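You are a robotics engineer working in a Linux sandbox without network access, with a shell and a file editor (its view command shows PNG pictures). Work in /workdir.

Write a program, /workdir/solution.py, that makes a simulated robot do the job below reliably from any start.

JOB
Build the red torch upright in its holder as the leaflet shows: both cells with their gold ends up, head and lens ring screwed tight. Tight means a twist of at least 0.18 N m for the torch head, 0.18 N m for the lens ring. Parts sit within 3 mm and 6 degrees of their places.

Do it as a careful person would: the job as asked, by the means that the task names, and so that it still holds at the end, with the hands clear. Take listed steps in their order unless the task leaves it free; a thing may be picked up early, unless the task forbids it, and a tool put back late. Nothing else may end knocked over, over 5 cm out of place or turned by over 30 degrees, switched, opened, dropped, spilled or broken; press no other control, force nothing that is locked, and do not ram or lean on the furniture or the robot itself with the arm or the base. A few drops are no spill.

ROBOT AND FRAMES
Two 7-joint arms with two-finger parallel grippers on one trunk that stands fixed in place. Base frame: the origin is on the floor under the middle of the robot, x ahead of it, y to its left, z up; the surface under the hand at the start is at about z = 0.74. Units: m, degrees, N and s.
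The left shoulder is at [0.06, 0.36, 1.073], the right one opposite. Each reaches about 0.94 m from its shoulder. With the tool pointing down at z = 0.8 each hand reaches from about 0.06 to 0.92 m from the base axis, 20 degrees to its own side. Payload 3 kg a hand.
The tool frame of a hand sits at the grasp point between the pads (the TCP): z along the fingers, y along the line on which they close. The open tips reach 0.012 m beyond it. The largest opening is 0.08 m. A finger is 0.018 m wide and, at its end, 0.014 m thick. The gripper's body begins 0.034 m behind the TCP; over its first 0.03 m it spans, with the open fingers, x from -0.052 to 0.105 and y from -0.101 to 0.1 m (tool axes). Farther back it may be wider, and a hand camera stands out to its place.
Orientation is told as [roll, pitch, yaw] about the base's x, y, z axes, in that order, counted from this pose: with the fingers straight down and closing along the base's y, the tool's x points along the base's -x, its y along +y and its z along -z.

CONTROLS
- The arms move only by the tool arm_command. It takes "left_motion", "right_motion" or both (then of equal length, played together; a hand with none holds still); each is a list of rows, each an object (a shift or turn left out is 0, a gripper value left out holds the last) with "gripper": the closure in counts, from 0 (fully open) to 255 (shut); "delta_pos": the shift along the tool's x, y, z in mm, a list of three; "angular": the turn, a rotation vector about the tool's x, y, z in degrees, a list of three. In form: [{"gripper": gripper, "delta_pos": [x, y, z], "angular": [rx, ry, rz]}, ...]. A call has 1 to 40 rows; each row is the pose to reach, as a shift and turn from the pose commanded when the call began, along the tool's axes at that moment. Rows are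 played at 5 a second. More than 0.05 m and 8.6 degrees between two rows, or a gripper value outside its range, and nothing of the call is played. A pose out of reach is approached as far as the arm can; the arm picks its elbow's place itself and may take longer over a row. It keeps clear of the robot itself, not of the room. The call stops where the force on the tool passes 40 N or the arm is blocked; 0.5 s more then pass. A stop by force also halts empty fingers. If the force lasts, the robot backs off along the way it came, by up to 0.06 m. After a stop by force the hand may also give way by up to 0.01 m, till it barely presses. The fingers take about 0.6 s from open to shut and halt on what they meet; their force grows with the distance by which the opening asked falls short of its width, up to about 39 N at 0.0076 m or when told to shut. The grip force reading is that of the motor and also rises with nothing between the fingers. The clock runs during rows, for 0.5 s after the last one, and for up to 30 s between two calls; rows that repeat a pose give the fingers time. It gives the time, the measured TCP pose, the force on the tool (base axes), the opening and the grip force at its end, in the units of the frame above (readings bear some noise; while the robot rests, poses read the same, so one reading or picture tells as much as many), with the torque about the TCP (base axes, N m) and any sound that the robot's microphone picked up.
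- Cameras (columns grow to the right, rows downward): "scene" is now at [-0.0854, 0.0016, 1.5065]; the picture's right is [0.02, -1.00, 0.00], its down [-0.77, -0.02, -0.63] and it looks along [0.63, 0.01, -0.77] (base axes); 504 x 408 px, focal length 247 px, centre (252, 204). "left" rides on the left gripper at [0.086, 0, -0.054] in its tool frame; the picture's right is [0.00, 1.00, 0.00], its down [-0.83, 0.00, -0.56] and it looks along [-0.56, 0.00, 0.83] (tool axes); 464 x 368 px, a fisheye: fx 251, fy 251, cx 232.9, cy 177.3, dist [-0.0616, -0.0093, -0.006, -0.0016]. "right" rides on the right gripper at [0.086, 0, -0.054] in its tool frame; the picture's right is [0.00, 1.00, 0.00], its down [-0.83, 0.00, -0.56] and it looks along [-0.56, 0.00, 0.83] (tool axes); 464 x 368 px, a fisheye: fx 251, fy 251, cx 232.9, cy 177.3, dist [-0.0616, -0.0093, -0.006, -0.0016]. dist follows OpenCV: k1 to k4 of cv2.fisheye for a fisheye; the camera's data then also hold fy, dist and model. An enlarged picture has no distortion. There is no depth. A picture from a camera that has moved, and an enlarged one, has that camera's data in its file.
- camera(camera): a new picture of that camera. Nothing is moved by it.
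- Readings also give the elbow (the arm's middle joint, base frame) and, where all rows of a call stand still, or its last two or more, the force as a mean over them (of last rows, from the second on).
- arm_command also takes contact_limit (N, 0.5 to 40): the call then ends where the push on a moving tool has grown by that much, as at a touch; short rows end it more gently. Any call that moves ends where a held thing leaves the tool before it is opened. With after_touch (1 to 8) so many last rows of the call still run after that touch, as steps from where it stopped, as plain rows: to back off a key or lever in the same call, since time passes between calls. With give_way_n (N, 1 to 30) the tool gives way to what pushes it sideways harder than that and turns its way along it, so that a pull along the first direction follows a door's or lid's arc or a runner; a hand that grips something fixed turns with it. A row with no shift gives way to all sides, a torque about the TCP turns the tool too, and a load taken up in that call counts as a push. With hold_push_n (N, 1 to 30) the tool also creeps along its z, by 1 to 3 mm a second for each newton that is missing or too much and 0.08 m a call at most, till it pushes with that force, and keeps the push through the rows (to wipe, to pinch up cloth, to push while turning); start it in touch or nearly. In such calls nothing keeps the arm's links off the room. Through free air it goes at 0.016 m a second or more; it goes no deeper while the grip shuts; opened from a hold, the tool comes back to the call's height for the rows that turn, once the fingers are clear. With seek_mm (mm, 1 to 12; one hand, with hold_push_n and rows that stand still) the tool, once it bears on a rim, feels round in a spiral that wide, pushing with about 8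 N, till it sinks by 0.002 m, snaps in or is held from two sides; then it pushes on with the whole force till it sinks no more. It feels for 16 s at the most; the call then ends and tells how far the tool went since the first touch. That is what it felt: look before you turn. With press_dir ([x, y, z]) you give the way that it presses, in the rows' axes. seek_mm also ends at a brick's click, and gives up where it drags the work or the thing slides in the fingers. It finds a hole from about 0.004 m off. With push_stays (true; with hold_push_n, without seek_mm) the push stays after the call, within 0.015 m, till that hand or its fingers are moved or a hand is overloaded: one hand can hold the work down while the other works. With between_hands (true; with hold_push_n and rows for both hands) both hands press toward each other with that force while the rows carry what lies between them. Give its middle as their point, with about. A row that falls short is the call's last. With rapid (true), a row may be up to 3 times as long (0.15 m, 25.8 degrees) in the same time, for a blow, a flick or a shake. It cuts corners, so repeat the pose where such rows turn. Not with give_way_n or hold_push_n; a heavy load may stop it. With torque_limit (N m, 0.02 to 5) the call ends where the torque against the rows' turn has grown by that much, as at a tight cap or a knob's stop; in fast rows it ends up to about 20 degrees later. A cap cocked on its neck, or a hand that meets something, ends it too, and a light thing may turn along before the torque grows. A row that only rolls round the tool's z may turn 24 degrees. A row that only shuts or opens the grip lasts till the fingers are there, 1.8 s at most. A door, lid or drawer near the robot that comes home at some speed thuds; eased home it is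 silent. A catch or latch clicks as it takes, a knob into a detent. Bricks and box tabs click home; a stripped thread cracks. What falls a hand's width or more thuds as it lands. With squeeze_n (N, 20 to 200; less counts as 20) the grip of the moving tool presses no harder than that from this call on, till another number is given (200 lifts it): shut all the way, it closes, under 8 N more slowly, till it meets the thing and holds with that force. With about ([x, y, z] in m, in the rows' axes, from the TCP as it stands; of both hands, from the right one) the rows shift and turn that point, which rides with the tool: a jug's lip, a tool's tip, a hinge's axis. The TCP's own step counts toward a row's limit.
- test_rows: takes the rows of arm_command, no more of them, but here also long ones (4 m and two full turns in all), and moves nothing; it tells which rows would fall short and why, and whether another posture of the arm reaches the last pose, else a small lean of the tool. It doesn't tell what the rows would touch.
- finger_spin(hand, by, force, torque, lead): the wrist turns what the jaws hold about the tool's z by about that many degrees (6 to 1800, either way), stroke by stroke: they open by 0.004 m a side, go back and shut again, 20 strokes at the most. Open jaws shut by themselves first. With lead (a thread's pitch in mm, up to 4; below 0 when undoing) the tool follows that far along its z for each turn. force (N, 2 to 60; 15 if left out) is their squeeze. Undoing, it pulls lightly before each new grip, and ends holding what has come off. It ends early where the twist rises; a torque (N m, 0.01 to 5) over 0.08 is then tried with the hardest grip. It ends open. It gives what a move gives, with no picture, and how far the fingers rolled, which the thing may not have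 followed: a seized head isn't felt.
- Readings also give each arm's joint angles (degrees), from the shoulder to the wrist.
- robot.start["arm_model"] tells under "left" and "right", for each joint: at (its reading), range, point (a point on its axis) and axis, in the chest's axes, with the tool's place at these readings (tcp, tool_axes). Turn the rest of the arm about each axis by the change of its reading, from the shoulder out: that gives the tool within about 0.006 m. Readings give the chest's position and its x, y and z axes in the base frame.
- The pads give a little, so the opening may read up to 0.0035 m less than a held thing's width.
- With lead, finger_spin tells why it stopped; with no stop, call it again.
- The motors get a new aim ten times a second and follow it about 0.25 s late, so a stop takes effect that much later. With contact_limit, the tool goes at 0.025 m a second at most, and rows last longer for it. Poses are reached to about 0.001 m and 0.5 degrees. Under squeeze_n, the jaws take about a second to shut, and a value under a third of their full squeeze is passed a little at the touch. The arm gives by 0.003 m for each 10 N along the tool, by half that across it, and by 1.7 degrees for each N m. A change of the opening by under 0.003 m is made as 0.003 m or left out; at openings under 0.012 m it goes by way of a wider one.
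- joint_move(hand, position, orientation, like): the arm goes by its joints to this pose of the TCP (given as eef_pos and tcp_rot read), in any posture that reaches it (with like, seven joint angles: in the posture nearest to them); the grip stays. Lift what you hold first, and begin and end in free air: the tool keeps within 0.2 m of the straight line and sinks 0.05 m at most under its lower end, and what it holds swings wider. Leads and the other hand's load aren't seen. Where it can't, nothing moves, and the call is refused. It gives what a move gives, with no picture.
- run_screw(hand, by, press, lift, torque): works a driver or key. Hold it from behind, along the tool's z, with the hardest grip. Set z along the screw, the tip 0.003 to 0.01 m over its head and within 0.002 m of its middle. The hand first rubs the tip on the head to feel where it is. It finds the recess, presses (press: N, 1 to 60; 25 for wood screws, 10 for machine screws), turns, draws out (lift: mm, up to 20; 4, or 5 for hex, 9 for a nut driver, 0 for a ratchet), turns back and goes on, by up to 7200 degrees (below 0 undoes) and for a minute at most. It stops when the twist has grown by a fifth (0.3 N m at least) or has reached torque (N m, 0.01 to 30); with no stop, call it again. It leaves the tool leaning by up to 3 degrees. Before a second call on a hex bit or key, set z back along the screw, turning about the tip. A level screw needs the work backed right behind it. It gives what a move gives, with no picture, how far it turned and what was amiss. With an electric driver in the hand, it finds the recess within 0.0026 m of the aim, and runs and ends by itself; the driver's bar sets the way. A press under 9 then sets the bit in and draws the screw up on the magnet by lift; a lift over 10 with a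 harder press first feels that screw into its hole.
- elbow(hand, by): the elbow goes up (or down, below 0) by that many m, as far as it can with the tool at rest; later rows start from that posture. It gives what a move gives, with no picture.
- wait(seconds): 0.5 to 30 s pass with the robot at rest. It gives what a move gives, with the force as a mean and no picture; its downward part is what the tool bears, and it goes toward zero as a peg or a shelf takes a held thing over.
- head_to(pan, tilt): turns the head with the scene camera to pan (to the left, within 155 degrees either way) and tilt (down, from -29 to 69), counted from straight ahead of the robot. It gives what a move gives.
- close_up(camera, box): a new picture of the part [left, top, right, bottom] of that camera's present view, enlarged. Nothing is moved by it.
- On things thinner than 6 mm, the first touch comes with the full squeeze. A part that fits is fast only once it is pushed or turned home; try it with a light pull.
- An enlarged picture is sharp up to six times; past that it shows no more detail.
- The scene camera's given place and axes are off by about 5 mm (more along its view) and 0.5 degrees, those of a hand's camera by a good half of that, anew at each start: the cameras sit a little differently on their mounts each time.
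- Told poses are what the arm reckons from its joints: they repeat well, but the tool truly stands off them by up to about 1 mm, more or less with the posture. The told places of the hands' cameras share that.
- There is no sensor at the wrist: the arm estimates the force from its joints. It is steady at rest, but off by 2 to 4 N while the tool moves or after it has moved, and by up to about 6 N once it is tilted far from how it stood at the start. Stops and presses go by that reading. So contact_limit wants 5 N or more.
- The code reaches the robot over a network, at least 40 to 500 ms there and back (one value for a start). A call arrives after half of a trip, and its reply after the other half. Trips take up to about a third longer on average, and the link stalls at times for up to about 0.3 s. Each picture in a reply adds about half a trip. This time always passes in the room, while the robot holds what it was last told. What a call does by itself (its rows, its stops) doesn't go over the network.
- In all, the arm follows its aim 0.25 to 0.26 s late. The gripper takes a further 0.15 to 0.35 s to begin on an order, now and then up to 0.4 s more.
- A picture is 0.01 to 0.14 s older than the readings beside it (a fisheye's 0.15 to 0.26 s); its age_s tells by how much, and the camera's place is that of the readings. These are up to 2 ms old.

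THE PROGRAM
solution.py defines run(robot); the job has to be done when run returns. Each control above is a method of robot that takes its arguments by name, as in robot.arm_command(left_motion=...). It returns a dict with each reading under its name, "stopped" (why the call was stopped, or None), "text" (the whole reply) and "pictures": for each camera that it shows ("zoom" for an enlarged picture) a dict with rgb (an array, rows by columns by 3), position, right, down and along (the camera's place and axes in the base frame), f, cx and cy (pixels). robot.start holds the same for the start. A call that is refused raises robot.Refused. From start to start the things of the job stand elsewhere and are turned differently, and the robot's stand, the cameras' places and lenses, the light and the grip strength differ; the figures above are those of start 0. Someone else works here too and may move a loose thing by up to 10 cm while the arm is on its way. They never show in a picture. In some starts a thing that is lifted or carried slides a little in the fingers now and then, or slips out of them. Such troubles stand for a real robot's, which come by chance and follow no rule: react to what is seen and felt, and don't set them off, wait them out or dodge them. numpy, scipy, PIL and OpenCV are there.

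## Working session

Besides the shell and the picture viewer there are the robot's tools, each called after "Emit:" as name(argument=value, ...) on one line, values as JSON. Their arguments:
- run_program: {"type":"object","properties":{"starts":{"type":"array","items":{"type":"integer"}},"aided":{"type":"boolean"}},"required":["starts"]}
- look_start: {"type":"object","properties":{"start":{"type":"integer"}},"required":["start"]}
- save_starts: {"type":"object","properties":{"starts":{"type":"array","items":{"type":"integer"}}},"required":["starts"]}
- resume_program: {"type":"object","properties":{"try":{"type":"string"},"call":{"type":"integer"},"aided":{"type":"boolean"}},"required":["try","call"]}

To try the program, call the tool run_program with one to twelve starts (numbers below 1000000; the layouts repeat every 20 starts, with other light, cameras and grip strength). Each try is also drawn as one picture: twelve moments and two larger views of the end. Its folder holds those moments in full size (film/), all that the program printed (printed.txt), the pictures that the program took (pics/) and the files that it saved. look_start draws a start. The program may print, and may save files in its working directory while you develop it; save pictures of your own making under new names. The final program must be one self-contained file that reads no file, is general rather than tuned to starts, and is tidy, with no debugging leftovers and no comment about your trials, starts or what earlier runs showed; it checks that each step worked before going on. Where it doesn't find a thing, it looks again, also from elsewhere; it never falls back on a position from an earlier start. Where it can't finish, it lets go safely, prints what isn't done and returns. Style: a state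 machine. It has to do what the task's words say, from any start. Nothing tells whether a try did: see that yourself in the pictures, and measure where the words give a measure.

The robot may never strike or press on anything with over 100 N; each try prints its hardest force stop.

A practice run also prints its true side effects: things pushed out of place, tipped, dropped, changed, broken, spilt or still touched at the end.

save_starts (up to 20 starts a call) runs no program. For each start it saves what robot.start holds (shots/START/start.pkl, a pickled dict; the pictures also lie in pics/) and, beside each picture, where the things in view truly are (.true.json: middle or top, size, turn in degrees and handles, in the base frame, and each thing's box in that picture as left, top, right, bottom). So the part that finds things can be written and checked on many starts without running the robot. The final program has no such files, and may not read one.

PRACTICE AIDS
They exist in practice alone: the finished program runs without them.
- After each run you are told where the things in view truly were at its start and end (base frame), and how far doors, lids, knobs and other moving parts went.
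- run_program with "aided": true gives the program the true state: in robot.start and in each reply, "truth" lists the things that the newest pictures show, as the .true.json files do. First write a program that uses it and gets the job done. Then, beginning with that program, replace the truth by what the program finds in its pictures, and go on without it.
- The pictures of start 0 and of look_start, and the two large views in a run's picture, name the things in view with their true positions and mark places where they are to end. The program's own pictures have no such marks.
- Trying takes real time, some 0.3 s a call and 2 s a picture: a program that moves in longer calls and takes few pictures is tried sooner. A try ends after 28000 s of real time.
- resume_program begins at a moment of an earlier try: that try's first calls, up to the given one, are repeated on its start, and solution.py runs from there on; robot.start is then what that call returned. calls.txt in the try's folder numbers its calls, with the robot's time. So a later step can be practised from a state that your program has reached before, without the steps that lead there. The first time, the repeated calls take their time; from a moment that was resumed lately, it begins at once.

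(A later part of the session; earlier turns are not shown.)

```bash
cd /workdir && cat src/c_arm.py src/d_room.py
```

```text
# ---------------------------------------------------------------------------------------------
# The arms
# ---------------------------------------------------------------------------------------------

FINGERS_DOWN = np.diag([-1.0, 1.0, -1.0])
FULL_GAP = 0.08
CAMERA_TILT = np.radians(34.25)
CAMERA = Pose(np.array([0.086, 0.0, -0.054]), turn([0, -CAMERA_TILT, 0]) @ about_z(90))


@dataclass
class Stance:
    """A tool pose whose fingers close along a level line. The yaw is not wrapped, since the wrist has ends."""
    at: np.ndarray
    yaw: float = 0.0
    tilt: float = 0.0

    @property
    def pose(self):
        return Pose(np.array(self.at), about_z(self.yaw) @ turn([0, np.radians(self.tilt), 0]) @ FINGERS_DOWN)

    def shifted(self, shift):
        return Stance(self.at + shift, self.yaw, self.tilt)

    def at_height(self, z):
        return Stance(np.r_[self.at[:2], z], self.yaw, self.tilt)

    def toward(self, other, step=0.045, turn_step=8.0):
        """Evenly spaced stances up to and with the other one."""
        way, yaw, tilt = other.at - self.at, other.yaw - self.yaw, other.tilt - self.tilt
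        count = int(max(np.linalg.norm(way) / step, np.hypot(yaw, tilt) / turn_step)) + 1
        return [Stance(self.at + way * s, self.yaw + yaw * s, self.tilt + tilt * s)
                for s in np.arange(1, count + 1) / count]


class Arm:
    """One arm with its gripper and camera. Its places are those in which its camera's pictures agree."""

    def __init__(self, robot, hand):
        self.robot, self.hand = robot, hand
        self.side = 1 if hand == 'left' else -1
        self.reply = robot.start
        self.shoulder = np.array(robot.start['chest position']) + robot.start['arm_model'][hand]['point'][0]
        self.offset = np.zeros(3)
        self.mount = np.zeros(6)
        self.table_colour = None
        self.holder = None
        self.settled = True
        self.lens = robot.start['pictures'][hand]

    def reading(self, name):
        return self.reply[f'{self.hand}_{name}']

    @property
    def gap(self):
        return self.reading('finger_gap')

    @property
    def tool(self):
        turned = Rotation.from_euler('xyz', self.reading('tcp_rot'), degrees=True).as_matrix()
        return Pose(self.reading('eef_pos') + self.offset, turned @ FINGERS_DOWN)

    @property
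    def stance(self):
        tool = self.tool
        yaw = bearing(tool.axes[:, 1]) - 90
        by_wrist = bearing(tool.at - self.shoulder) + self.side * self.reading('joint angles')[6]
        fingers = about_z(-yaw) @ tool.axis
        return Stance(tool.at, by_wrist + wrap(yaw - by_wrist), np.degrees(np.arctan2(-fingers[0], -fingers[2])))

    def spare_reach(self, stance):
        """How much farther the arm could stretch in this stance; below 0 where it can't take it."""
        wrist_turn = self.side * (stance.yaw - bearing(stance.at - self.shoulder))
        if not -190 < wrist_turn < 100:
            return -1.0
        axis = stance.pose.axis
        way = stance.at - 0.2068 * axis - self.shoulder
        lengthwise = way @ axis
        return 0.695 - np.hypot(lengthwise, np.linalg.norm(way - lengthwise * axis) - 0.088)

    def rows(self, path):
        inverse = self.tool.inverse()
        steps = [inverse * stance.pose for stance in path]
        return [{'delta_pos': (step.at / MM).tolist(),
                 'angular': Rotation.from_matrix(step.axes).as_rotvec(degrees=True).tolist()} for step in steps]

    def command(self, rows, **options):
        self.reply, self.settled = self.robot.arm_command(**{f'{self.hand}_motion': rows}, **options), False
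        return self.reply['stopped']

    def follow(self, path, gap=None, **options):
        """Plays a list of closely spaced stances; gives the reason if it was stopped."""
        while path:
            yaw = self.stance.yaw
            count = next((i for i, s in enumerate(path) if i == 40 or abs(s.yaw - yaw) > 160), len(path))
            rows, path = self.rows(path[:count]), path[count:]
            if gap is not None:
                rows[0]['gripper'] = counts(gap)
            if self.command(rows, **options):
                return self.reply['stopped']
        return None

    def move(self, goal, step=0.045, **options):
        return self.follow(self.stance.toward(goal, step), **options)

    def grip(self, gap, **options):
        return self.command([{'gripper': counts(gap)}], **options)

    def view(self, picture):
        view = View(picture, self.mount)
        self.offset = (view.told * CAMERA.inverse()).at - self.reading('eef_pos')
        view.tool = self.tool
        body = [box((0.02, 0.024), (y, y + 0.02), (-0.08, -0.034)) for y in np.arange(0, 0.11, 0.02)]
        for block in finger_blocks(self.gap) + body:
            for sign in (-1, 1):
                view.hidden |= view.outline(view.tool(block * [1, sign, 1]), 3)
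        if self.table_colour is None:
            self.table_colour = view.table_colour()
        view.balance(self.table_colour)
        return view

    def settle(self):
        """Lets the arm come to rest, since a picture is older than the readings beside it."""
        if not self.settled:
            self.reply, self.settled = self.robot.wait(seconds=0.5), True

    def look(self):
        self.settle()
        return self.view(self.robot.camera(camera=self.hand)['pictures'][self.hand])

    def zoom(self, points, margin):
        """An enlarged picture that takes in the points with that margin around them."""
        self.settle()
        wide = View(self.lens)
        wide.told = self.tool * CAMERA
        wide.remount(self.mount)
        points = np.atleast_2d(points)
        pixels = wide.project(points)
        spread = (wide.focal[0] * margin / np.linalg.norm(points - wide.eye, axis=1))[:, None]
        low, high = (pixels - spread).min(0), (pixels + spread).max(0)
        half = np.clip((high - low).max() / 2, 30, 170)
        middle = np.clip((low + high) / 2, half, wide.size - half)
        reply = self.robot.close_up(camera=self.hand, box=[int(v) for v in (*(middle - half), *(middle + half))])
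        return self.view(reply['pictures']['zoom'])


def counts(gap):
    return int(round(255 * np.clip(1 - gap / FULL_GAP, 0, 1)))


def box(xs, ys, zs, spacing=np.inf):
    """A lattice of points that fills a box; its corners alone if no spacing is given."""
    lines = [np.linspace(low, high, 2 + int((high - low) / spacing)) for low, high in (xs, ys, zs)]
    return np.stack(np.meshgrid(*lines), axis=-1).reshape(-1, 3)


def finger_blocks(gap, spacing=np.inf):
    """The pad and the shank of the finger on the tool's +y side."""
    inner = gap / 2
    return [box((-0.010, 0.010), (inner, inner + 0.014), (-0.008, 0.012), spacing),
            box((-0.011, 0.011), (inner + 0.006, inner + 0.021), (-0.018, -0.006), spacing),
            box((-0.012, 0.012), (inner + 0.010, inner + 0.028), (-0.034, -0.016), spacing)]


# ---------------------------------------------------------------------------------------------
# Keeping clear
# ---------------------------------------------------------------------------------------------

LEVELS = 86
CEILING = TABLE_Z + 0.34
MARGIN = 0.018
KIT_HEIGHT = 0.09
LEAFLET_HEIGHT = 0.275


def grid_index(points):
    index = np.rint((np.asarray(points)[..., :2] - GRID[0, 0, :2]) / CELL_SIZE).astype(int)
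    return tuple(np.moveaxis(np.clip(index, 0, np.array(GRID.shape[:2]) - 1), -1, 0))


def chart(views, things):
    """Heights of all that is neither table nor one of the things.

    What reaches to the back of the table is taken to rise like a leaflet; left of the table is the wall.
    """
    free, covered, blocked = np.zeros((3, *GRID.shape[:2]), bool)
    for view in views:
        pixels = view.project(GRID)
        shown, table = view.shows(pixels), view.sample(view.bare_table(), pixels)
        outlines = sum(view.outline(thing.hull, 3) for thing in things)
        explained = view.sample(outlines, pixels) > 0
        free |= shown & table
        covered |= shown & explained
        blocked |= shown & ~table & ~explained
    for thing in things:
        spread = 0.085 if thing.shape is HOLDER else thing.shape.radius + 8 * MM
        free |= np.linalg.norm((GRID - thing.middle)[..., :2], axis=-1) < spread
    free = (free | covered & ~blocked).astype(np.uint8)
    free = cv2.morphologyEx(free, cv2.MORPH_CLOSE, np.ones((3, 3)))
    _, labels, stats, _ = cv2.connectedComponentsWithStats(cv2.morphologyEx(free, cv2.MORPH_OPEN, np.ones((5, 5))))
    free = labels == 1 + stats[1:, cv2.CC_STAT_AREA].argmax()
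    _, labels = cv2.connectedComponents((~free).astype(np.uint8))
    rows = np.arange(len(free))[:, None]
    last_free = np.maximum.accumulate(np.where(free, rows, -1), axis=0)
    rise = np.isin(labels, labels[-1]) * np.minimum(2.6 * (rows - last_free) * CELL_SIZE, LEAFLET_HEIGHT - KIT_HEIGHT)
    heights = np.select([clear_plastic(views), free, last_free < 0], [KIT_HEIGHT, 0, -TABLE_Z], KIT_HEIGHT + rise)
    heights[:, np.flatnonzero(free.any(axis=0))[-1]:] = np.inf
    return heights


def clear_plastic(views):
    """Mask of the place of the lantern's globe, which shows only by the blue cast that it gives the table."""
    total, count = np.zeros((2, *GRID.shape[:2]))
    for view in views:
        cast, table = view.blue_cast()
        for height in (0.01, 0.03, 0.05, 0.07):
            pixels = view.project(GRID + height * UP)
            weight = view.shows(pixels) * view.sample(table, pixels)
            total += weight * view.sample(cast, pixels)
            count += weight
    mean = (cv2.GaussianBlur(total, (0, 0), 3) / (cv2.GaussianBlur(count, (0, 0), 3) + 2))[grid_index(WORK_AREA)]
    return (mean.max() > 0.009) & (np.linalg.norm(GRID - WORK_AREA[mean.argmax()], axis=-1) < 0.042)


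class Room:
    """The clearance at any point, from a chart of heights and the things that stand among them."""

    def __init__(self, heights, things):
        heights = heights.copy()
        blocks = [thing.hull for thing in things if thing.shape is not HOLDER]
        for holder in (thing for thing in things if thing.shape is HOLDER):
            blocks += [holder.hull[holder.hull[:, 2] > TABLE_Z + 0.02], holder.pose(HOLDER_PLATE)]
        for points in blocks:
            cells = np.rint((points[:, 1::-1] - GRID[0, 0, 1::-1]) / CELL_SIZE * 8).astype(np.int32)
            mask = cv2.fillConvexPoly(np.zeros(heights.shape, np.uint8), cv2.convexHull(cells), 1, shift=3)
            heights = np.maximum(heights, mask * (points[:, 2].max() - TABLE_Z))
        self.space = np.empty((LEVELS, *heights.shape), np.float32)
        below = np.inf
        for level in range(LEVELS):
            open_here = (heights <= level * CELL_SIZE).astype(np.uint8)
            beside = np.maximum(cv2.distanceTransform(open_here, cv2.DIST_L2, 5) - 0.5, 0) * CELL_SIZE
            self.space[level] = below = np.minimum(beside, below + CELL_SIZE)

    def clearance(self, points):
        levels = np.clip((points[:, 2] - TABLE_Z) // CELL_SIZE, 0, LEVELS - 1).astype(int)
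        return float(self.space[(levels, *grid_index(points))].min())

    def around(self, arm, stance, gap, load=None):
        """The least clearance of the hand, the wrist and a load that is given as points in the tool's frame."""
        tool = stance.pose
        hand = tool(hand_points(round(gap, 3)))
        if hand[:, 2].min() < TABLE_Z + 1.5 * MM or tool(HAND_BODY)[:, 2].min() < TABLE_Z + 6 * MM:
            return 0.0
        inward = arm.shoulder - tool.at
        wrist = tool.along(-0.2068) + 0.088 * unit(inward - inward @ tool.axis * tool.axis)
        forearm = wrist + np.arange(0, 0.25, 0.06)[:, None, None] * unit(arm.shoulder + 0.25 * UP - wrist) + 0.06 * BALL
        return self.clearance(np.vstack([hand, forearm.reshape(-1, 3)] + ([] if load is None else [tool(load)])))

    def route(self, arm, start, goal, gap, load=None):
        """Stances that lead to the goal over all that is in the way, like a string drawn tight."""
        line = [start] + start.toward(goal, 0.03)
        heights = np.array([stance.at[2] for stance in line])
        for i, stance in enumerate(line):
            underside = np.inf if load is None else stance.pose(load)[:, 2].min()
            heights[i] += max(0, TABLE_Z + MARGIN - underside)
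            while heights[i] < CEILING and self.around(arm, stance.at_height(heights[i]), gap, load) < MARGIN:
                heights[i] += 5 * MM
        for _ in range(len(line) ** 2):
            heights[1:-1] = np.maximum(heights[1:-1], (heights[:-2] + heights[2:]) / 2)
        line = [stance.at_height(z) for stance, z in zip(line, heights)]
        path = start.toward(line[0], 0.02) + line[:1] if heights[0] > start.at[2] else []
        for here, there in zip(line, line[1:]):
            path += here.toward(there)
        return path + (line[-1:] + line[-1].toward(goal, 0.02) if heights[-1] > goal.at[2] + 1e-6 else [])


HOLDER_PLATE = box((-0.05, 0.04), (-0.068, 0.068), (0, 0.010))
BALL = unit(box((-1, 1), (-1, 1), (-1, 1), 0.6))
HAND_BODY = np.vstack([box((-0.022, 0.022), (-0.102, 0.102), (-0.10, -0.034), 0.012),
                       box((-0.052, -0.028), (-0.018, 0.018), (-0.08, -0.04), 0.012),
                       box((0.075, 0.113), (-0.016, 0.016), (-0.082, -0.044), 0.012),
                       box((0.022, 0.075), (-0.016, 0.016), (-0.10, -0.06), 0.012),
                       box((-0.04, 0.04), (-0.10, 0.10), (-0.145, -0.105), 0.02),
                       box((-0.046, 0.046), (-0.046, 0.046), (-0.27, -0.105), 0.025)])


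@lru_cache(maxsize=None)
def hand_points(gap):
    finger = np.vstack(finger_blocks(gap, 0.007))
    return np.vstack([HAND_BODY, finger, finger * [1, -1, 1]])
```

```bash
cd /workdir && cat src/e_job.py; cat dev/build.py dev/dv.py dev/ed.py
```

```text
# ---------------------------------------------------------------------------------------------
# The job
# ---------------------------------------------------------------------------------------------

TRIES_PER_STEP = 10
SQUEEZE = 30
TOUCH = 7
LOST = 'left the tool'


class State(Enum):
    SURVEY = auto()
    CALIBRATE = auto()
    SEARCH = auto()
    PLAN = auto()
    APPROACH = auto()
    GRASP = auto()
    CARRY = auto()
    INSERT = auto()
    SCREW = auto()
    CHECK = auto()
    FINISH = auto()
    GIVE_UP = auto()
    END = auto()


class Job:
    """The state machine. Each state is the method of its name and gives the next state."""

    def __init__(self, robot):
        self.robot = robot
        self.arms = [Arm(robot, 'left'), Arm(robot, 'right')]
        self.views = []             # wide views from the survey
        self.holder = None
        self.chart = None
        self.loose = []             # the parts that are known to be on the table
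        self.index = 0              # the step in hand
        self.tries = 0
        self.lean = np.zeros(3)     # the top of the torch, off the holder's axis
        self.part = None
        self.goal = None            # where the hand is to take the part
        self.held = None            # the part in the tool's frame
        self.first_fit = None       # the same as the camera saw it right after the grasp
        self.done = False           # the hand felt the step go through
        self.trouble = ''

    def run(self, state=State.SURVEY):
        while state is not State.END:
            try:
                state = getattr(self, state.name.lower())()
            except self.robot.Refused as refusal:
                self.trouble = f'the robot refused a call: {refusal}'
                state = State.END if state is State.GIVE_UP else State.GIVE_UP

    # -- What is known ------------------------------------------------------------------------

    @property
    def step(self):
        return STEPS[self.index]

    @property
    def opening(self):
        return self.step.width + 0.013

    def torch_axis(self, arm, height):
        """The point of the torch's axis at a height above the table, in that arm's reckoning."""
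        return arm.holder.along(height) + self.lean

    def built(self):
        holder = self.arm.holder or self.holder
        return [Thing(HOLDER, holder)] + [Thing(step.shape, Pose(holder.along(step.home) + self.lean))
                                          for step in STEPS[:self.index]]

    def room(self, without=None):
        return Room(self.chart, self.built() + [thing for thing in self.loose if thing is not without])

    def missing(self):
        """The shapes that are still to be built in and whose places are not known."""
        shapes = [step.shape for step in STEPS[self.index:]]
        for thing in self.loose:
            shapes.remove(thing.shape)
        return shapes

    def is_new(self, thing):
        return thing.shape in self.missing() and not any(map(thing.overlaps, self.built()[:1] + self.loose))

    def take_stock(self, views):
        """Finds the parts, as they were laid out, from several wide views together."""
        self.loose = []
        finds = [(fit, Thing(shape, pose)) for shape in dict.fromkeys(self.missing())
                 for fit, pose in search(views, shape, WORK_AREA, [(shape.height / 2, UP)])]
        for fit, thing in sorted(finds, key=score, reverse=True):
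            if fit > 0.4 and self.is_new(thing):
                self.loose.append(thing)

    def look_around(self, spots):
        """Strikes off the parts that are gone from their places, and looks closely at what may be a missing one."""
        arm = self.arm
        wide = arm.look()
        self.loose = [thing for thing in self.loose if not wide.lacks(thing)]
        spots = spots[self.chart[grid_index(spots)] == 0]
        finds = [(fit, Thing(shape, pose)) for shape in dict.fromkeys(self.missing())
                 for fit, pose in search([wide], shape, spots, [(shape.height / 2, UP)])[:8] if fit > 0.3]
        room = self.room() if finds else None
        for fit, thing in sorted(finds, key=score, reverse=True):
            if self.is_new(thing) and room.clearance(along_line(thing.middle, wide.eye, 4 * MM)[0]) > 0:
                share, thing.pose = fit_on_table(arm.zoom(thing.hull, 0.015), thing.shape, thing.pose, 12 * MM)
                note(f'<{thing.shape.name} {thing.middle.round(3)} {fit:.2f} {share:.2f}>')
                if share > 0.5:
                    self.loose.append(thing)

    # -- Moving about -------------------------------------------------------------------------

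    def travel(self, goal, gap=None, load=None):
        arm = self.arm
        return arm.follow(self.room().route(arm, arm.stance, goal, max(arm.gap, gap or 0), load), gap)

    def use(self, arm):
        """Makes this the working arm, with the other one out of its way."""
        for other in self.arms:
            if other is not arm:
                self.park(other)
        self.arm = arm

    def park(self, arm):
        """Holds the hand out at its own side. Drawn in closer, the elbow would swing toward the wall."""
        rest = Stance(np.array([0.6, 0.34 * arm.side, 1.08]))
        if np.linalg.norm(arm.stance.at - rest.at) > 0.03:
            self.arm = arm
            self.travel(rest)

    def within_reach(self, arm, stance):
        """The stance, drawn toward the shoulder as far as needed."""
        for _ in range(30):
            if arm.spare_reach(stance) < 0.01:
                stance = stance.shifted(0.01 * unit((arm.shoulder - stance.at) * [1, 1, 0]))
        return stance

    def placing(self, arm, held, height, yaw):
        """The stance that holds the part upright on the torch's axis with its underside at that height."""
        stance = Stance(np.zeros(3), yaw, np.degrees(np.arctan2(held.axis[0], -held.axis[2])))
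        return stance.shifted(self.torch_axis(arm, height) - stance.pose(held.at))

    def keyed_yaw(self, arm, held, yaw):
        """The yaw nearest to the given one at which the held part fits the holder."""
        if self.step.shape is not BARREL:
            return yaw
        flat = (self.placing(arm, held, 0, yaw).pose * held).axes[:, 0]
        return yaw + wrap(bearing(arm.holder.axes[:, 0]) - bearing(flat), 60)

    def best_placing(self, arm, held, room, from_yaw):
        """The cost and yaw of the best way to bring the held part to the torch; None if there is none."""
        step, options = self.step, []
        ahead = bearing(arm.holder.at - arm.shoulder)
        for yaw in {round(self.keyed_yaw(arm, held, ahead + arm.side * a), 3) for a in range(-180, 91, 15)}:
            low, high = (self.placing(arm, held, h, yaw) for h in (max(step.seat, step.mouth - 0.03), step.mouth + 0.02))
            spare = min(arm.spare_reach(low), arm.spare_reach(high))
            clearance = room.around(arm, low, self.opening) if spare > 0 else 0
            if clearance > 4 * MM:
                options.append((risk(clearance, spare) + abs(yaw - from_yaw) / 600 + abs(yaw - ahead) / 900, yaw))
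        return min(options, default=None)

    # -- States -------------------------------------------------------------------------------

    def survey(self):
        """Looks over the table with both hands and finds the holder."""
        self.views = [(arm, arm.view(self.robot.start['pictures'][arm.hand])) for arm in self.arms]
        for x, y, tilt in ((0.64, 0.20, 12), (0.54, 0.24, 0), (0.70, 0.26, 5)):
            paths = []
            for arm in self.arms:
                start = arm.stance
                raised = start.at_height(max(start.at[2], 1.06))
                paths.append(start.toward(raised)
                             + raised.toward(Stance(np.array([x, y * arm.side, 1.10]), -90 * arm.side, tilt)))
            count = max(map(len, paths)) + 2
            reply = self.robot.arm_command(**{f'{arm.hand}_motion': arm.rows((path + path[-1:] * count)[:count])
                                              for arm, path in zip(self.arms, paths)})
            for arm in self.arms:
                arm.reply = reply
                self.views.append((arm, arm.look()))
            views = [view for _, view in self.views]
            found = search(views, HOLDER, WORK_AREA, [(HOLDER.height / 2, UP)])
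            if found and found[0][0] > 0.45:
                self.holder = found[0][1]
                self.take_stock(views)
                if not self.missing():
                    break
        if self.holder is None:
            self.trouble = 'the holder was not found'
            return State.GIVE_UP
        self.chart = chart(views, self.built() + self.loose)
        return State.CALIBRATE

    def calibrate(self):
        """Learns from views of the empty holder how each camera sits, and where the holder is for its arm."""
        barrels = [thing for thing in self.loose if thing.shape is BARREL] or self.built()
        for arm in sorted(self.arms, key=lambda arm: -np.linalg.norm(arm.shoulder - barrels[0].middle)):
            self.use(arm)
            room, views = self.room(), []
            ahead = bearing(self.holder.at - arm.shoulder)
            for height, yaw in ((0.3, -80), (0.11, -80), (0.11, -10), (0.11, 60), (0.25, 30), (0.14, -40), (0.14, -130)):
                stance = self.within_reach(arm, Stance(self.holder.along(height), ahead + arm.side * yaw))
                while room.around(arm, stance, FULL_GAP) < MARGIN + 5 * MM and stance.at[2] < CEILING:
                    stance = stance.shifted(0.01 * UP)
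                self.travel(stance)
                views.append(arm.zoom(self.holder.along(0.02), 0.065))
                result = calibrate(views, self.holder) if len(views) > 3 else None
                if result and result[2] < 0.8:
                    arm.mount, arm.holder = result[:2]
                    note(f'res {result[2]:.2f} views {len(views)}')
                    break
            else:
                self.trouble = f'the {arm.hand} camera could not be matched to the holder'
                return State.GIVE_UP
        for arm, view in self.views:
            view.remount(arm.mount)
        views = [view for _, view in self.views]
        self.holder = self.arm.holder
        self.take_stock(views)
        self.chart = chart(views, self.built() + self.loose)
        return State.PLAN

    def search(self):
        """Looks for the part of this step again, from one place after another."""
        self.loose = [thing for thing in self.loose if thing is not self.part]
        last = self.part.middle if self.part else self.holder.at
        self.part = None
        places = [last, self.holder.at] + [np.array([x, y, 0]) for y in (0.22, -0.25) for x in (0.55, 0.72)]
        for place in places:
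            arm = self.arm if self.arm.side * place[1] > -0.12 else next(a for a in self.arms if a is not self.arm)
            self.use(arm)
            vantage = Stance(np.array([max(place[0], 0.55), place[1], 1.03]), arm.stance.yaw, 10)
            self.travel(self.within_reach(arm, vantage), FULL_GAP)
            self.look_around(WORK_AREA)
            if self.step.shape not in self.missing():
                return State.PLAN
        if any(thing.shape is self.step.shape for thing in self.loose):
            return State.PLAN
        self.trouble = f'the {self.step.shape.name} was not found'
        return State.GIVE_UP

    def plan(self):
        """Chooses the part, the arm and the grasp that leave the most room at both ends of the way."""
        step, options = self.step, []
        if not self.may_try_again():
            return State.GIVE_UP
        parts = [thing for thing in self.loose if thing.shape is step.shape]
        if not parts:
            return State.SEARCH
        for part in parts:
            room = self.room(without=part)
            beside_torch = Room(self.chart, [thing for thing in self.loose if thing is not part])
            for arm in self.arms:
                if arm.side * part.middle[1] < -0.17:
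                    continue
                ahead = bearing(part.middle - arm.shoulder)
                for tilt in (0, -10, 10, -20, 20, -30, 30):
                    stances = [Stance(part.pose.along(step.grip), ahead + arm.side * a, tilt)
                               for a in range(-180, 91, 10)]
                    held = stances[0].pose.inverse() * part.pose
                    placing = self.best_placing(arm, held, beside_torch, bearing(arm.holder.at - arm.shoulder))
                    for stance in stances if placing else ():
                        spare = min(arm.spare_reach(stance), arm.spare_reach(self.hover(part, stance)))
                        clearance = room.around(arm, stance, self.opening) if spare > 0 else 0
                        if clearance > 0:
                            cost = risk(clearance, spare) + placing[0] + abs(stance.yaw - placing[1]) / 600 \
                                + (0.1 + abs(tilt) / 60) * (tilt != 0) * (2 if step.thread else 1) \
                                + 0.15 * (arm is not self.arm) + 0.3 * np.linalg.norm(part.middle - arm.shoulder)
                            options.append((cost, arm, part, stance))
        if not options:
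            self.trouble = f'there is no room to take the {step.shape.name}'
            return State.GIVE_UP
        _, arm, self.part, self.goal = min(options, key=score)
        self.use(arm)
        return State.APPROACH

    def hover(self, part, stance):
        return stance.at_height(max(part.hull[:, 2].max() + 0.04, TABLE_Z + 0.08))

    def approach(self):
        """Goes above the part and measures where it is now."""
        arm, part = self.arm, self.part
        self.travel(self.hover(part, self.goal), self.opening)
        before = set(self.loose)
        self.look_around(WORK_AREA[np.linalg.norm(WORK_AREA - part.middle, axis=1) < 0.2])
        if set(self.loose) != before:
            return State.PLAN
        share, pose = fit_on_table(arm.zoom(part.hull, 0.014), part.shape, part.pose, 20 * MM)
        note(f'share {share:.2f} moved {np.linalg.norm(pose.at - part.pose.at) * 1e3:.1f}')
        if share < 0.4:
            return State.SEARCH
        part.pose = pose
        self.goal = Stance(pose.along(self.step.grip), self.goal.yaw, self.goal.tilt)
        if self.room(without=part).around(arm, self.goal, self.opening) <= 0:
            return State.PLAN
        return State.GRASP

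    def grasp(self):
        """Goes down round the part, takes it and measures how it sits between the fingers."""
        arm, part = self.arm, self.part
        above = self.hover(part, self.goal)
        lined_up = above.shifted(-0.012 * UP)
        if not arm.follow(arm.stance.toward(lined_up, 0.005) + lined_up.toward(self.goal, 0.005), contact_limit=TOUCH):
            arm.grip(0, squeeze_n=SQUEEZE)
            if self.holds():
                view = arm.zoom(part.hull, 0.008)
                centred = view.tool.inverse() * part.pose
                centred.at[1] = 0
                sigma = np.array([2 * MM, 2 * MM, 0.01 * MM, 1e-4, 1e-4, 0.01])
                start = view.tool * centred
                share, pose = fit_pose(view, part.shape.edges, start, start, sigma, (3.0, 1.5, 0.8, 0.5))
                self.held = view.tool.inverse() * pose if share > 0.3 else centred
                self.first_fit = fit_in_hand(view, part.shape, self.held)
                self.loose = [thing for thing in self.loose if thing is not part]
                return State.CARRY
            arm.grip(self.opening)
        arm.move(arm.stance.at_height(above.at[2]), 0.02)
        return State.SEARCH

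    def holds(self):
        return abs(self.arm.gap - self.step.width) < 3.5 * MM and LOST not in (self.arm.reply['stopped'] or '')

    def lost(self):
        """Notes where the part left the hand. Over the torch it may have fallen into its place."""
        self.part, self.held = Thing(self.step.shape, self.arm.tool * self.held), None
        self.arm.grip(self.opening)
        over_torch = np.linalg.norm((self.part.middle - self.holder.at)[:2]) < 0.02
        return State.CHECK if over_torch else State.SEARCH

    def carry(self):
        """Brings the part above the torch."""
        arm = self.arm
        placing = self.best_placing(arm, self.held, Room(self.chart, self.loose), arm.stance.yaw)
        if placing is None:
            self.trouble = f'the {self.step.shape.name} can not be brought to the holder'
            return State.GIVE_UP
        self.travel(self.placing(arm, self.held, self.step.mouth + 0.025, placing[1]),
                    load=self.held(self.step.shape.hull()))
        return State.INSERT if self.holds() else self.lost()

    def follow_slide(self):
        """Looks at the held part and allows for any slide since the grasp."""
        arm, shape = self.arm, self.step.shape
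        view = arm.zoom((arm.tool * self.held)(shape.hull()), 0.012)
        usual, before = self.first_fit
        share, now = fit_in_hand(view, shape, before)
        note(f'slide {((now.at - before.at) * 1e3).round(1)} {np.degrees(now.axis - before.axis).round(1)} {share:.2f}')
        if share > 0.6 * usual:
            self.held = now * before.inverse() * self.held
            self.first_fit = usual, now

    def insert(self):
        """Lowers the part into its place until it is felt or found to be there."""
        arm, step = self.arm, self.step
        for attempt in range(4):
            self.follow_slide()
            yaw = self.keyed_yaw(arm, self.held, arm.stance.yaw)
            depth = step.seat
            if step.sunk:
                tips = self.placing(arm, self.held, 0, yaw).pose(finger_blocks(0)[0])[:, 2].min() - TABLE_Z
                depth = max(depth, step.mouth + 1.5 * MM - tips)
            entry = self.placing(arm, self.held, step.mouth + 6 * MM, yaw)
            end = self.placing(arm, self.held, depth - (0 if depth > step.seat else 3 * MM), yaw)
            arm.follow(arm.stance.toward(entry, 0.005) + entry.toward(end, 0.004), contact_limit=TOUCH)
            if not self.holds():
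                return self.lost()
            if (arm.tool * self.held).at[2] - TABLE_Z < depth + 2 * MM:
                note(f'z {((arm.tool * self.held).at[2] - TABLE_Z) * 1e3:.1f}')
                self.held = None
                if step.thread:
                    return State.SCREW
                arm.grip(self.opening)
                self.done = True
                return State.CHECK
            arm.move(self.placing(arm, self.held, step.mouth + 0.015, yaw), 0.01)
        self.trouble = f'the {step.shape.name} does not go in'
        return State.GIVE_UP

    def screw(self):
        """Turns the seated part until it is tight."""
        arm, step = self.arm, self.step
        grip = step.seat + step.grip
        if abs(arm.stance.tilt) > 1.5 or np.linalg.norm((arm.tool.at - self.torch_axis(arm, grip)) * [1, 1, 0.25]) > 1.2 * MM:
            arm.grip(self.opening)
            arm.move(arm.stance.at_height(TABLE_Z + grip + 0.045), 0.02)
            options = [Stance(self.torch_axis(a, grip), bearing(a.holder.at - a.shoulder)) for a in self.arms]
            stance, arm = max(zip(options, self.arms),
                              key=lambda o: min(o[1].spare_reach(o[0]), 0.02) + 0.005 * (o[1] is self.arm))
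            self.use(arm)
            self.travel(stance.shifted(0.045 * UP), self.opening)
            arm.move(stance, 0.005, contact_limit=TOUCH)
        for _ in range(3):
            arm.reply = self.robot.finger_spin(hand=arm.hand, by=1300, torque=TIGHT_TWIST, lead=PITCH_MM)
            self.done = 'rose to the torque' in arm.reply['text']
            if self.done:
                break
        return State.CHECK

    def check(self):
        """Lifts the hand off and looks whether the part sits where it should."""
        arm, step = self.arm, self.step
        outer = STEPS[0] if step.shape is CELL else step
        expected = Pose(self.torch_axis(arm, outer.home))
        top = expected.along(outer.shape.height)
        arm.move(arm.stance.at_height(max(top[2] + 0.045, arm.tool.at[2])), 0.02)
        view = arm.zoom(top - 0.005 * UP, 0.04)
        share, pose = fit_in_torch(view, outer, expected)
        off = pose.along(outer.shape.height) - top
        note(f'share {share:.2f} off {(off * 1e3).round(1)} tilt {np.degrees(pose.axis[:2]).round(1)}')
        done, self.done = self.done, False
        in_line = share > 0.45 and np.hypot(*off[:2]) < 3 * MM and pose.axis[2] > np.cos(np.radians(5))
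        if step.shape is CELL:
            upper_end = view.project(self.torch_axis(arm, STEPS[2].home + CELL.height) + plane(AHEAD, LEFT, 3 * MM))
            if view.sample(view.image, upper_end).max(axis=1).mean() > 0.8:
                return self.advance(3)
            return self.advance(2) if done and self.index == 1 else State.SEARCH
        if in_line and abs(off[2]) < 2.5 * MM and (done or not step.thread):
            return self.advance(self.index + 1)
        if not self.may_try_again():
            return State.GIVE_UP
        if in_line and step.thread and off[2] < step.thread + 2.5 * MM:
            return State.SCREW
        if share > 0.6:
            self.part = Thing(step.shape, pose)
            self.goal = Stance(pose.along(step.grip), arm.stance.yaw)
            return State.GRASP
        return State.SEARCH

    def advance(self, index):
        self.index, self.tries, self.part = index, 0, None
        return State.PLAN if index < len(STEPS) else State.FINISH

    def may_try_again(self):
        self.tries += 1
        self.trouble = f'the {self.step.shape.name} could not be put in its place'
        return self.tries <= TRIES_PER_STEP

    def finish(self):
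        self.park(self.arm)
        print('The torch is built.')
        return State.END

    def give_up(self):
        print(f'Not done: {self.trouble}. Left to do: ' + ', '.join(step.shape.name for step in STEPS[self.index:]))
        return State.END


def risk(clearance, spare_reach):
    """A cost that grows steeply as the room round the hand or the reach of the arm runs out."""
    return 3 * np.exp(-clearance / (6 * MM)) + 0.6 * np.exp(-spare_reach / (15 * MM))


def run(robot):
    Job(robot).run()
import glob,sys
src=''.join(open(f).read() for f in sorted(glob.glob('/workdir/src/[a-z]_*.py')))
tail=open('/workdir/dev/x_log.py').read()
open('/workdir/dev/core.py','w').write(src+tail)
a=sys.argv[1:]
if a==['final']:
    open('/workdir/solution.py','w').write(''.join(l for l in src.splitlines(True) if not l.lstrip().startswith('note(')))
elif a and a[0]=='resume':
    open('/workdir/solution.py','w').write(src+tail.replace('RESUME=None',f'RESUME={(a[1],int(a[2]),*a[3:])!r}'))
elif a:
    open('/workdir/solution.py','w').write(src+tail+''.join(open(f'/workdir/dev/{t}.py').read() for t in a if t!='x_log'))
import sys; sys.path.insert(0,'/workdir/dev')
from core import *
import core,pickle,time,glob,json
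from mont import mont
np.set_printoptions(precision=4,suppress=True,linewidth=200)
def show(v,edges=None,pose=None,reach=3,s=2,text=''):
    im=cv2.resize(np.clip(v.image*130,0,255).astype(np.uint8)[...,::-1],None,fx=s,fy=s,interpolation=cv2.INTER_CUBIC)
    im[cv2.resize(cv2.Canny(v.hidden*255,50,100),None,fx=s,fy=s,interpolation=cv2.INTER_NEAREST)>0]=(255,128,0)
    if edges is not None:
        q,n,ok=find_edges(v,edges,pose,reach)
        for p,qq,o in zip(v.project(pose(edges.points)),q,ok):
            cv2.circle(im,tuple(int(x) for x in np.clip((p+.5)*s*4,-1e5,1e5)),6,(0,255,0) if o else (255,0,255),-1,cv2.LINE_AA,2)
    cv2.putText(im,text,(6,26),0,0.9,(0,255,255),2)
    return im
class Diverged(Exception): pass
class Replay:
    class Refused(Exception): pass
    def __init__(s,data,n=0): s.start=data['start']; s.rec=[r for r in data['rec'] if r[0]>n]
    def __getattr__(s,name):
        def g(**kw):
            if not s.rec or s.rec[0][1]!=name: raise Diverged(f'{name} {str(kw)[:100]} vs {s.rec and s.rec[0][:2]}')
            return s.rec.pop(0)[3]
        return g
def load(run):
    return pickle.load(open(glob.glob(f'/workdir/runs/{run}*/log.pkl')[0],'rb'))
def at(data,n,state=None):
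    return restore(Replay(data,n),data,n,state)
def fresh(data):
    j=Job(Spy(Replay(data))); core.CTX['job']=j; return j
def vw(l):
    v=View(l['pic'],l['mount']); v.balance(l['colour']); r=l['reply']; h=l['hand']
    v.hidden=np.unpackbits(l['hidden'])[:v.hidden.size].reshape(v.hidden.shape)
    v.tool=Pose((v.told*CAMERA.inverse()).at,Rotation.from_euler('xyz',r[h+'_tcp_rot'],degrees=True).as_matrix()@FINGERS_DOWN)
    return v
A,B,C,D,J=['/workdir/src/'+f for f in('a_model.py','b_vision.py','c_arm.py','d_room.py','e_job.py')]
def sub(f,a,b):
    s=open(f).read(); assert s.count(a)==1,(f,a,s.count(a)); open(f,'w').write(s.replace(a,b))
def between(f,a,b,new):
    s=open(f).read(); assert s.count(a)==1,(f,a,s.count(a)); i=s.index(a); j=s.index(b,i) if b else len(s); open(f,'w').write(s[:i]+new+s[j:])
```

```bash
cd /workdir && cat dev/x_log.py dev/ev.py dev/t_fit.py dev/mont.py; ls runs | tail -30; ls runs/018_start6; nproc; free -g
```

```text
import pickle,sys,os,io,json
np.set_printoptions(precision=4,suppress=True,linewidth=200)
LOG=[];REC=[];SNAP=[];CTX={'state':'','job':None,'truth':None,'out':None}
RESUME=None
def _say(*a):
    print(*a,file=CTX['out'] or sys.stdout,flush=True)
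class _P(pickle.Pickler):
    def persistent_id(s,o):
        if isinstance(o,Shape): return next(k for k,v in globals().items() if v is o)
        if isinstance(o,Spy): return 'ROBOT'
        if isinstance(o,type) and o.__name__ in globals() and globals()[o.__name__] is o: return o.__name__
def _dump(o):
    b=io.BytesIO(); _P(b).dump(o); return b.getvalue()
def _load(b,robot):
    class U(pickle.Unpickler):
        def persistent_load(s,k): return robot if k=='ROBOT' else globals()[k]
    return U(io.BytesIO(b)).load()
class Spy:
    def __init__(s,r): s.r=r; s.start=r.start; s.Refused=r.Refused; s.t=r.start.get('time',0); s.n=0
    def __getattr__(s,name):
        f=getattr(s.r,name)
        def g(**kw):
            r=f(**kw); s.n+=1; s.t=r.get('time',s.t); CTX['truth']=r.get('truth'); REC.append((s.n,name,kw,r))
            ex=[l for l in r['text'].split('\n') if not l.startswith(('left_','right_','chest','head pan','time:','left joints','right joints','stops so far'))]
            if name not in('camera','close_up','test_rows') and ex:
                t=' | '.join(ex).replace('the force on the tool changed by as much as was asked','TOUCH').replace("; the commanded pose now lies on the row's line, as far along as the tool got",'')
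                h=CTX['job'].arm.hand
                _say(f"   [{s.n} {s.t:.0f}s {name}] {t[:300]} p{r[h+'_eef_pos']} F{r[h+'_ft_force']}")
            return r
        return g
def _save():
    if CTX['out']: pickle.dump(dict(log=LOG,rec=REC,snap=SNAP,start=CTX['job'].robot.start),open('log.pkl','wb'))
def _hook():
    oldview=Arm.view
    def view(self,picture):
        v=oldview(self,picture); j=CTX['job']
        LOG.append(dict(hand=self.hand,pic=picture,reply={k:x for k,x in self.reply.items() if k not in('pictures','arm_model','truth','text')},
            truth=CTX['truth'],state=CTX['state'],index=j.index,mount=self.mount,colour=self.table_colour,n=j.robot.n,hidden=np.packbits(v.hidden),
            holder=self.holder and (self.holder.at,self.holder.axes),held=j.held and (j.held.at,j.held.axes),lean=j.lean,
            part=j.part and (j.part.pose.at,j.part.pose.axes)))
        return v
    Arm.view=view
    oldstock=Job.look_around
    def take_stock(self,*a,**k):
        before=list(self.loose); r=oldstock(self,*a,**k)
        f=lambda ts:[f'{t.shape.name} {t.middle.round(3)}' for t in ts]
        if set(before)!=set(self.loose) and before: _say('   stock -',f(t for t in before if t not in self.loose),'+',f(t for t in self.loose if t not in before))
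        return r
    Job.look_around=take_stock
    for st in State:
        if st is State.END: continue
        def mk(st,old):
            def f(self):
                CTX['state']=st.name
                if CTX['out'] and st.name not in('SURVEY','CALIBRATE'): SNAP.append((self.robot.n,st.name,_dump({k:v for k,v in vars(self).items() if k!='views'})))
                nxt=old(self); a=self.arm; x=''
                if st is State.CALIBRATE: x=' '.join(f'{b.hand[0]} {(b.mount[:3]*1e3).round(1)} {b.holder and b.holder.at}' for b in self.arms)+f' missing {[s.name for s in self.missing()]}'
                if st is State.PLAN and nxt is State.APPROACH: x=f'{self.step.shape.name} {a.hand} at {self.goal.at} yaw {self.goal.yaw:.0f} tilt {self.goal.tilt:.0f} clear {self.room(self.part).around(a,self.goal,self.opening)*1e3:.0f} spare {a.spare_reach(self.goal)*1e3:.0f}'
                if st is State.GRASP and self.held is not None: x=f'gap {a.gap} held {(self.held.at*1e3).round(1)} ax {np.degrees(self.held.axis[:2]).round(1)} share {self.first_fit[0]:.2f}'
                x+=CTX.pop('note','')
                if x or nxt.name not in('GRASP','INSERT','CHECK','PLAN') or (st,nxt)==(State.APPROACH,State.PLAN): _say(f'{self.robot.n} {self.robot.t:.0f}s {st.name}->{nxt.name} {x}')
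                return nxt
            return f
        setattr(Job,st.name.lower(),mk(st,getattr(Job,st.name.lower())))
_hook()
def note(*a): CTX['note']=CTX.get('note','')+' '+' '.join(map(str,a))
def restore(robot,data,n,state=None):
    k=next(i for i,s in enumerate(data['snap']) if s[0]==n and state in(None,s[1]))
    spy=Spy(robot); spy.start=data['start']; spy.n=n
    j=Job(spy); CTX['job']=j; vars(j).update(_load(data['snap'][k][2],spy))
    return j,State[data['snap'][k][1]]
def run(robot):
    CTX['out']=open('dbg.txt','w')
    if RESUME:
        j,state=restore(robot,pickle.load(open(f'/workdir/runs/{RESUME[0]}/log.pkl','rb')),*RESUME[1:])
    else:
        j,state=Job(Spy(robot)),State.SURVEY; CTX['job']=j
    try: j.run(state)
    finally: _save()
"""Notable events of a batch: python3 dev/ev.py 018"""
import sys,glob,re
for f in sorted(glob.glob(f'/workdir/runs/{sys.argv[1]}*/dbg.txt'),key=lambda f:int(re.search(r'start(\d+)',f)[1])):
    if len(sys.argv)>2 and re.search(r'start(\d+)',f)[1] not in sys.argv[2:]: continue
    print('==',f.split('/')[-2]); part=''
    for l in open(f):
        l=l.rstrip()
        m=re.search(r'PLAN->APPROACH (.*?) (left|right)',l)
        if m:
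            part=m[1]; 
            if int(re.search(r'clear (-?\d+)',l)[1])<10 or 'tilt 0 ' not in l: print('  ',l[:150])
            continue
        if re.search(r'SURVEY->CAL|CALIBRATE->PLAN.*missing \[\]|APPROACH->GRASP|GRASP->CARRY|CHECK->(PLAN|FINISH)|FINISH->END|INSERT->|GIVE_UP->END|PLAN->SEARCH',l):
            m=re.findall(r'slide \[(.*?)\] \[(.*?)\]',l)
            if any(max(abs(float(x)) for x in (a+' '+b).split())>1.2 for a,b in m) or len(m)>1 or 'INSERT->SE' in l or 'INSERT->G' in l: print('  ',part,l[:230])
            continue
        if 'finger_spin]' in l and not re.search('heard|leant|crack|cocked',l): continue
        if 'TOUCH p' in l and 'heard' not in l and 'leant' not in l: continue
        print('  ',part,re.sub(r'; the commanded pose is now the measured one| F\[.*','',l.strip())[:200])
import sys; sys.path.insert(0,'/workdir/dev')
from dv import *
TR={BARREL:'barrel',CELL:'cell',LAMP:'lamp',HEAD:'head',CUP:'cup',RING:'ring'}
def true(l,sh,near):
    c=[t for t in l['truth'] or [] if TR[sh] in t['name']]
    return min(c,key=lambda t:np.linalg.norm(t['centre']-near)) if c else None
if __name__=='__main__':
  R={};ims={}
  for f in sorted(glob.glob(f'runs/{sys.argv[1]}*/log.pkl')):
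    D=pickle.load(open(f,'rb'))
    for l in D['log']:
        if l['state']!='APPROACH' or l['pic'].get('model')=='fisheye': continue
        v=vw(l); sh=STEPS[l['index']].shape; part=Thing(sh,Pose(*l['part']))
        share,pose=fit_on_table(v,sh,part.pose,20*MM); t=true(l,sh,part.middle)
        e=(pose.along(sh.height/2)-t['centre'])@v.tool.axes*1e3 if t else np.zeros(3)
        R.setdefault(sh.name,[]).append(f"{f.split('/')[1][9:]}:{share:.2f}({e[0]:.1f},{e[1]:.1f}"+(f",{wrap(bearing(pose.axes[:,0])-t['yaw']-30,60):.1f}deg)" if sh is BARREL else ")"))
        ims.setdefault(sh.name,[]).append((share,show(v,sh.edges(pose.inverse()(v.eye)),pose,s=1.2,text=f'{share:.2f}')))
  for k in R: print(k,' '.join(R[k]))
  w=[min(v,key=score)[1] for v in ims.values()]
  cv2.imwrite('view/a.png',np.vstack([np.hstack(w[:3]),np.hstack(w[3:])]))
import sys,cv2,numpy as np
def mont(files,out,cols=3,size=464):
    ims=[]
    for f in files:
        im=cv2.imread(f) if isinstance(f,str) else f
        s=size/max(im.shape[:2]); im=cv2.resize(im,None,fx=s,fy=s,interpolation=cv2.INTER_AREA if s<1 else cv2.INTER_CUBIC)
        c=np.zeros((size,size,3),np.uint8); c[:im.shape[0],:im.shape[1]]=im[:size,:size]
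        if isinstance(f,str): cv2.putText(c,'/'.join(f.split('/')[-3::2]),(4,14),0,0.45,(0,255,255),1)
        ims.append(c)
    while len(ims)%cols: ims.append(np.zeros((size,size,3),np.uint8))
    cv2.imwrite(out,np.vstack([np.hstack(ims[i:i+cols]) for i in range(0,len(ims),cols)]))
if __name__=='__main__':
    mont(sys.argv[4:],sys.argv[1],int(sys.argv[2]),int(sys.argv[3]))
007_start8
008_start8
009_start9
011_start17
012_start11
012_start14
012_start2
012_start7
013_start0
014_start0
015_start0
016_start0
017_start0
017_start1
017_start3
017_start4
017_start6
017_start8
018_start1
018_start10
018_start11
018_start12
018_start13
018_start2
018_start4
018_start5
018_start6
018_start7
018_start8
018_start9
calls.txt
dbg.txt
film
film.png
log.pkl
pics
printed.txt
solution.py
2
               total        used        free      shared  buff/cache   available
Mem:               3           0           3           0           0           3
Swap:              0           0           0
```

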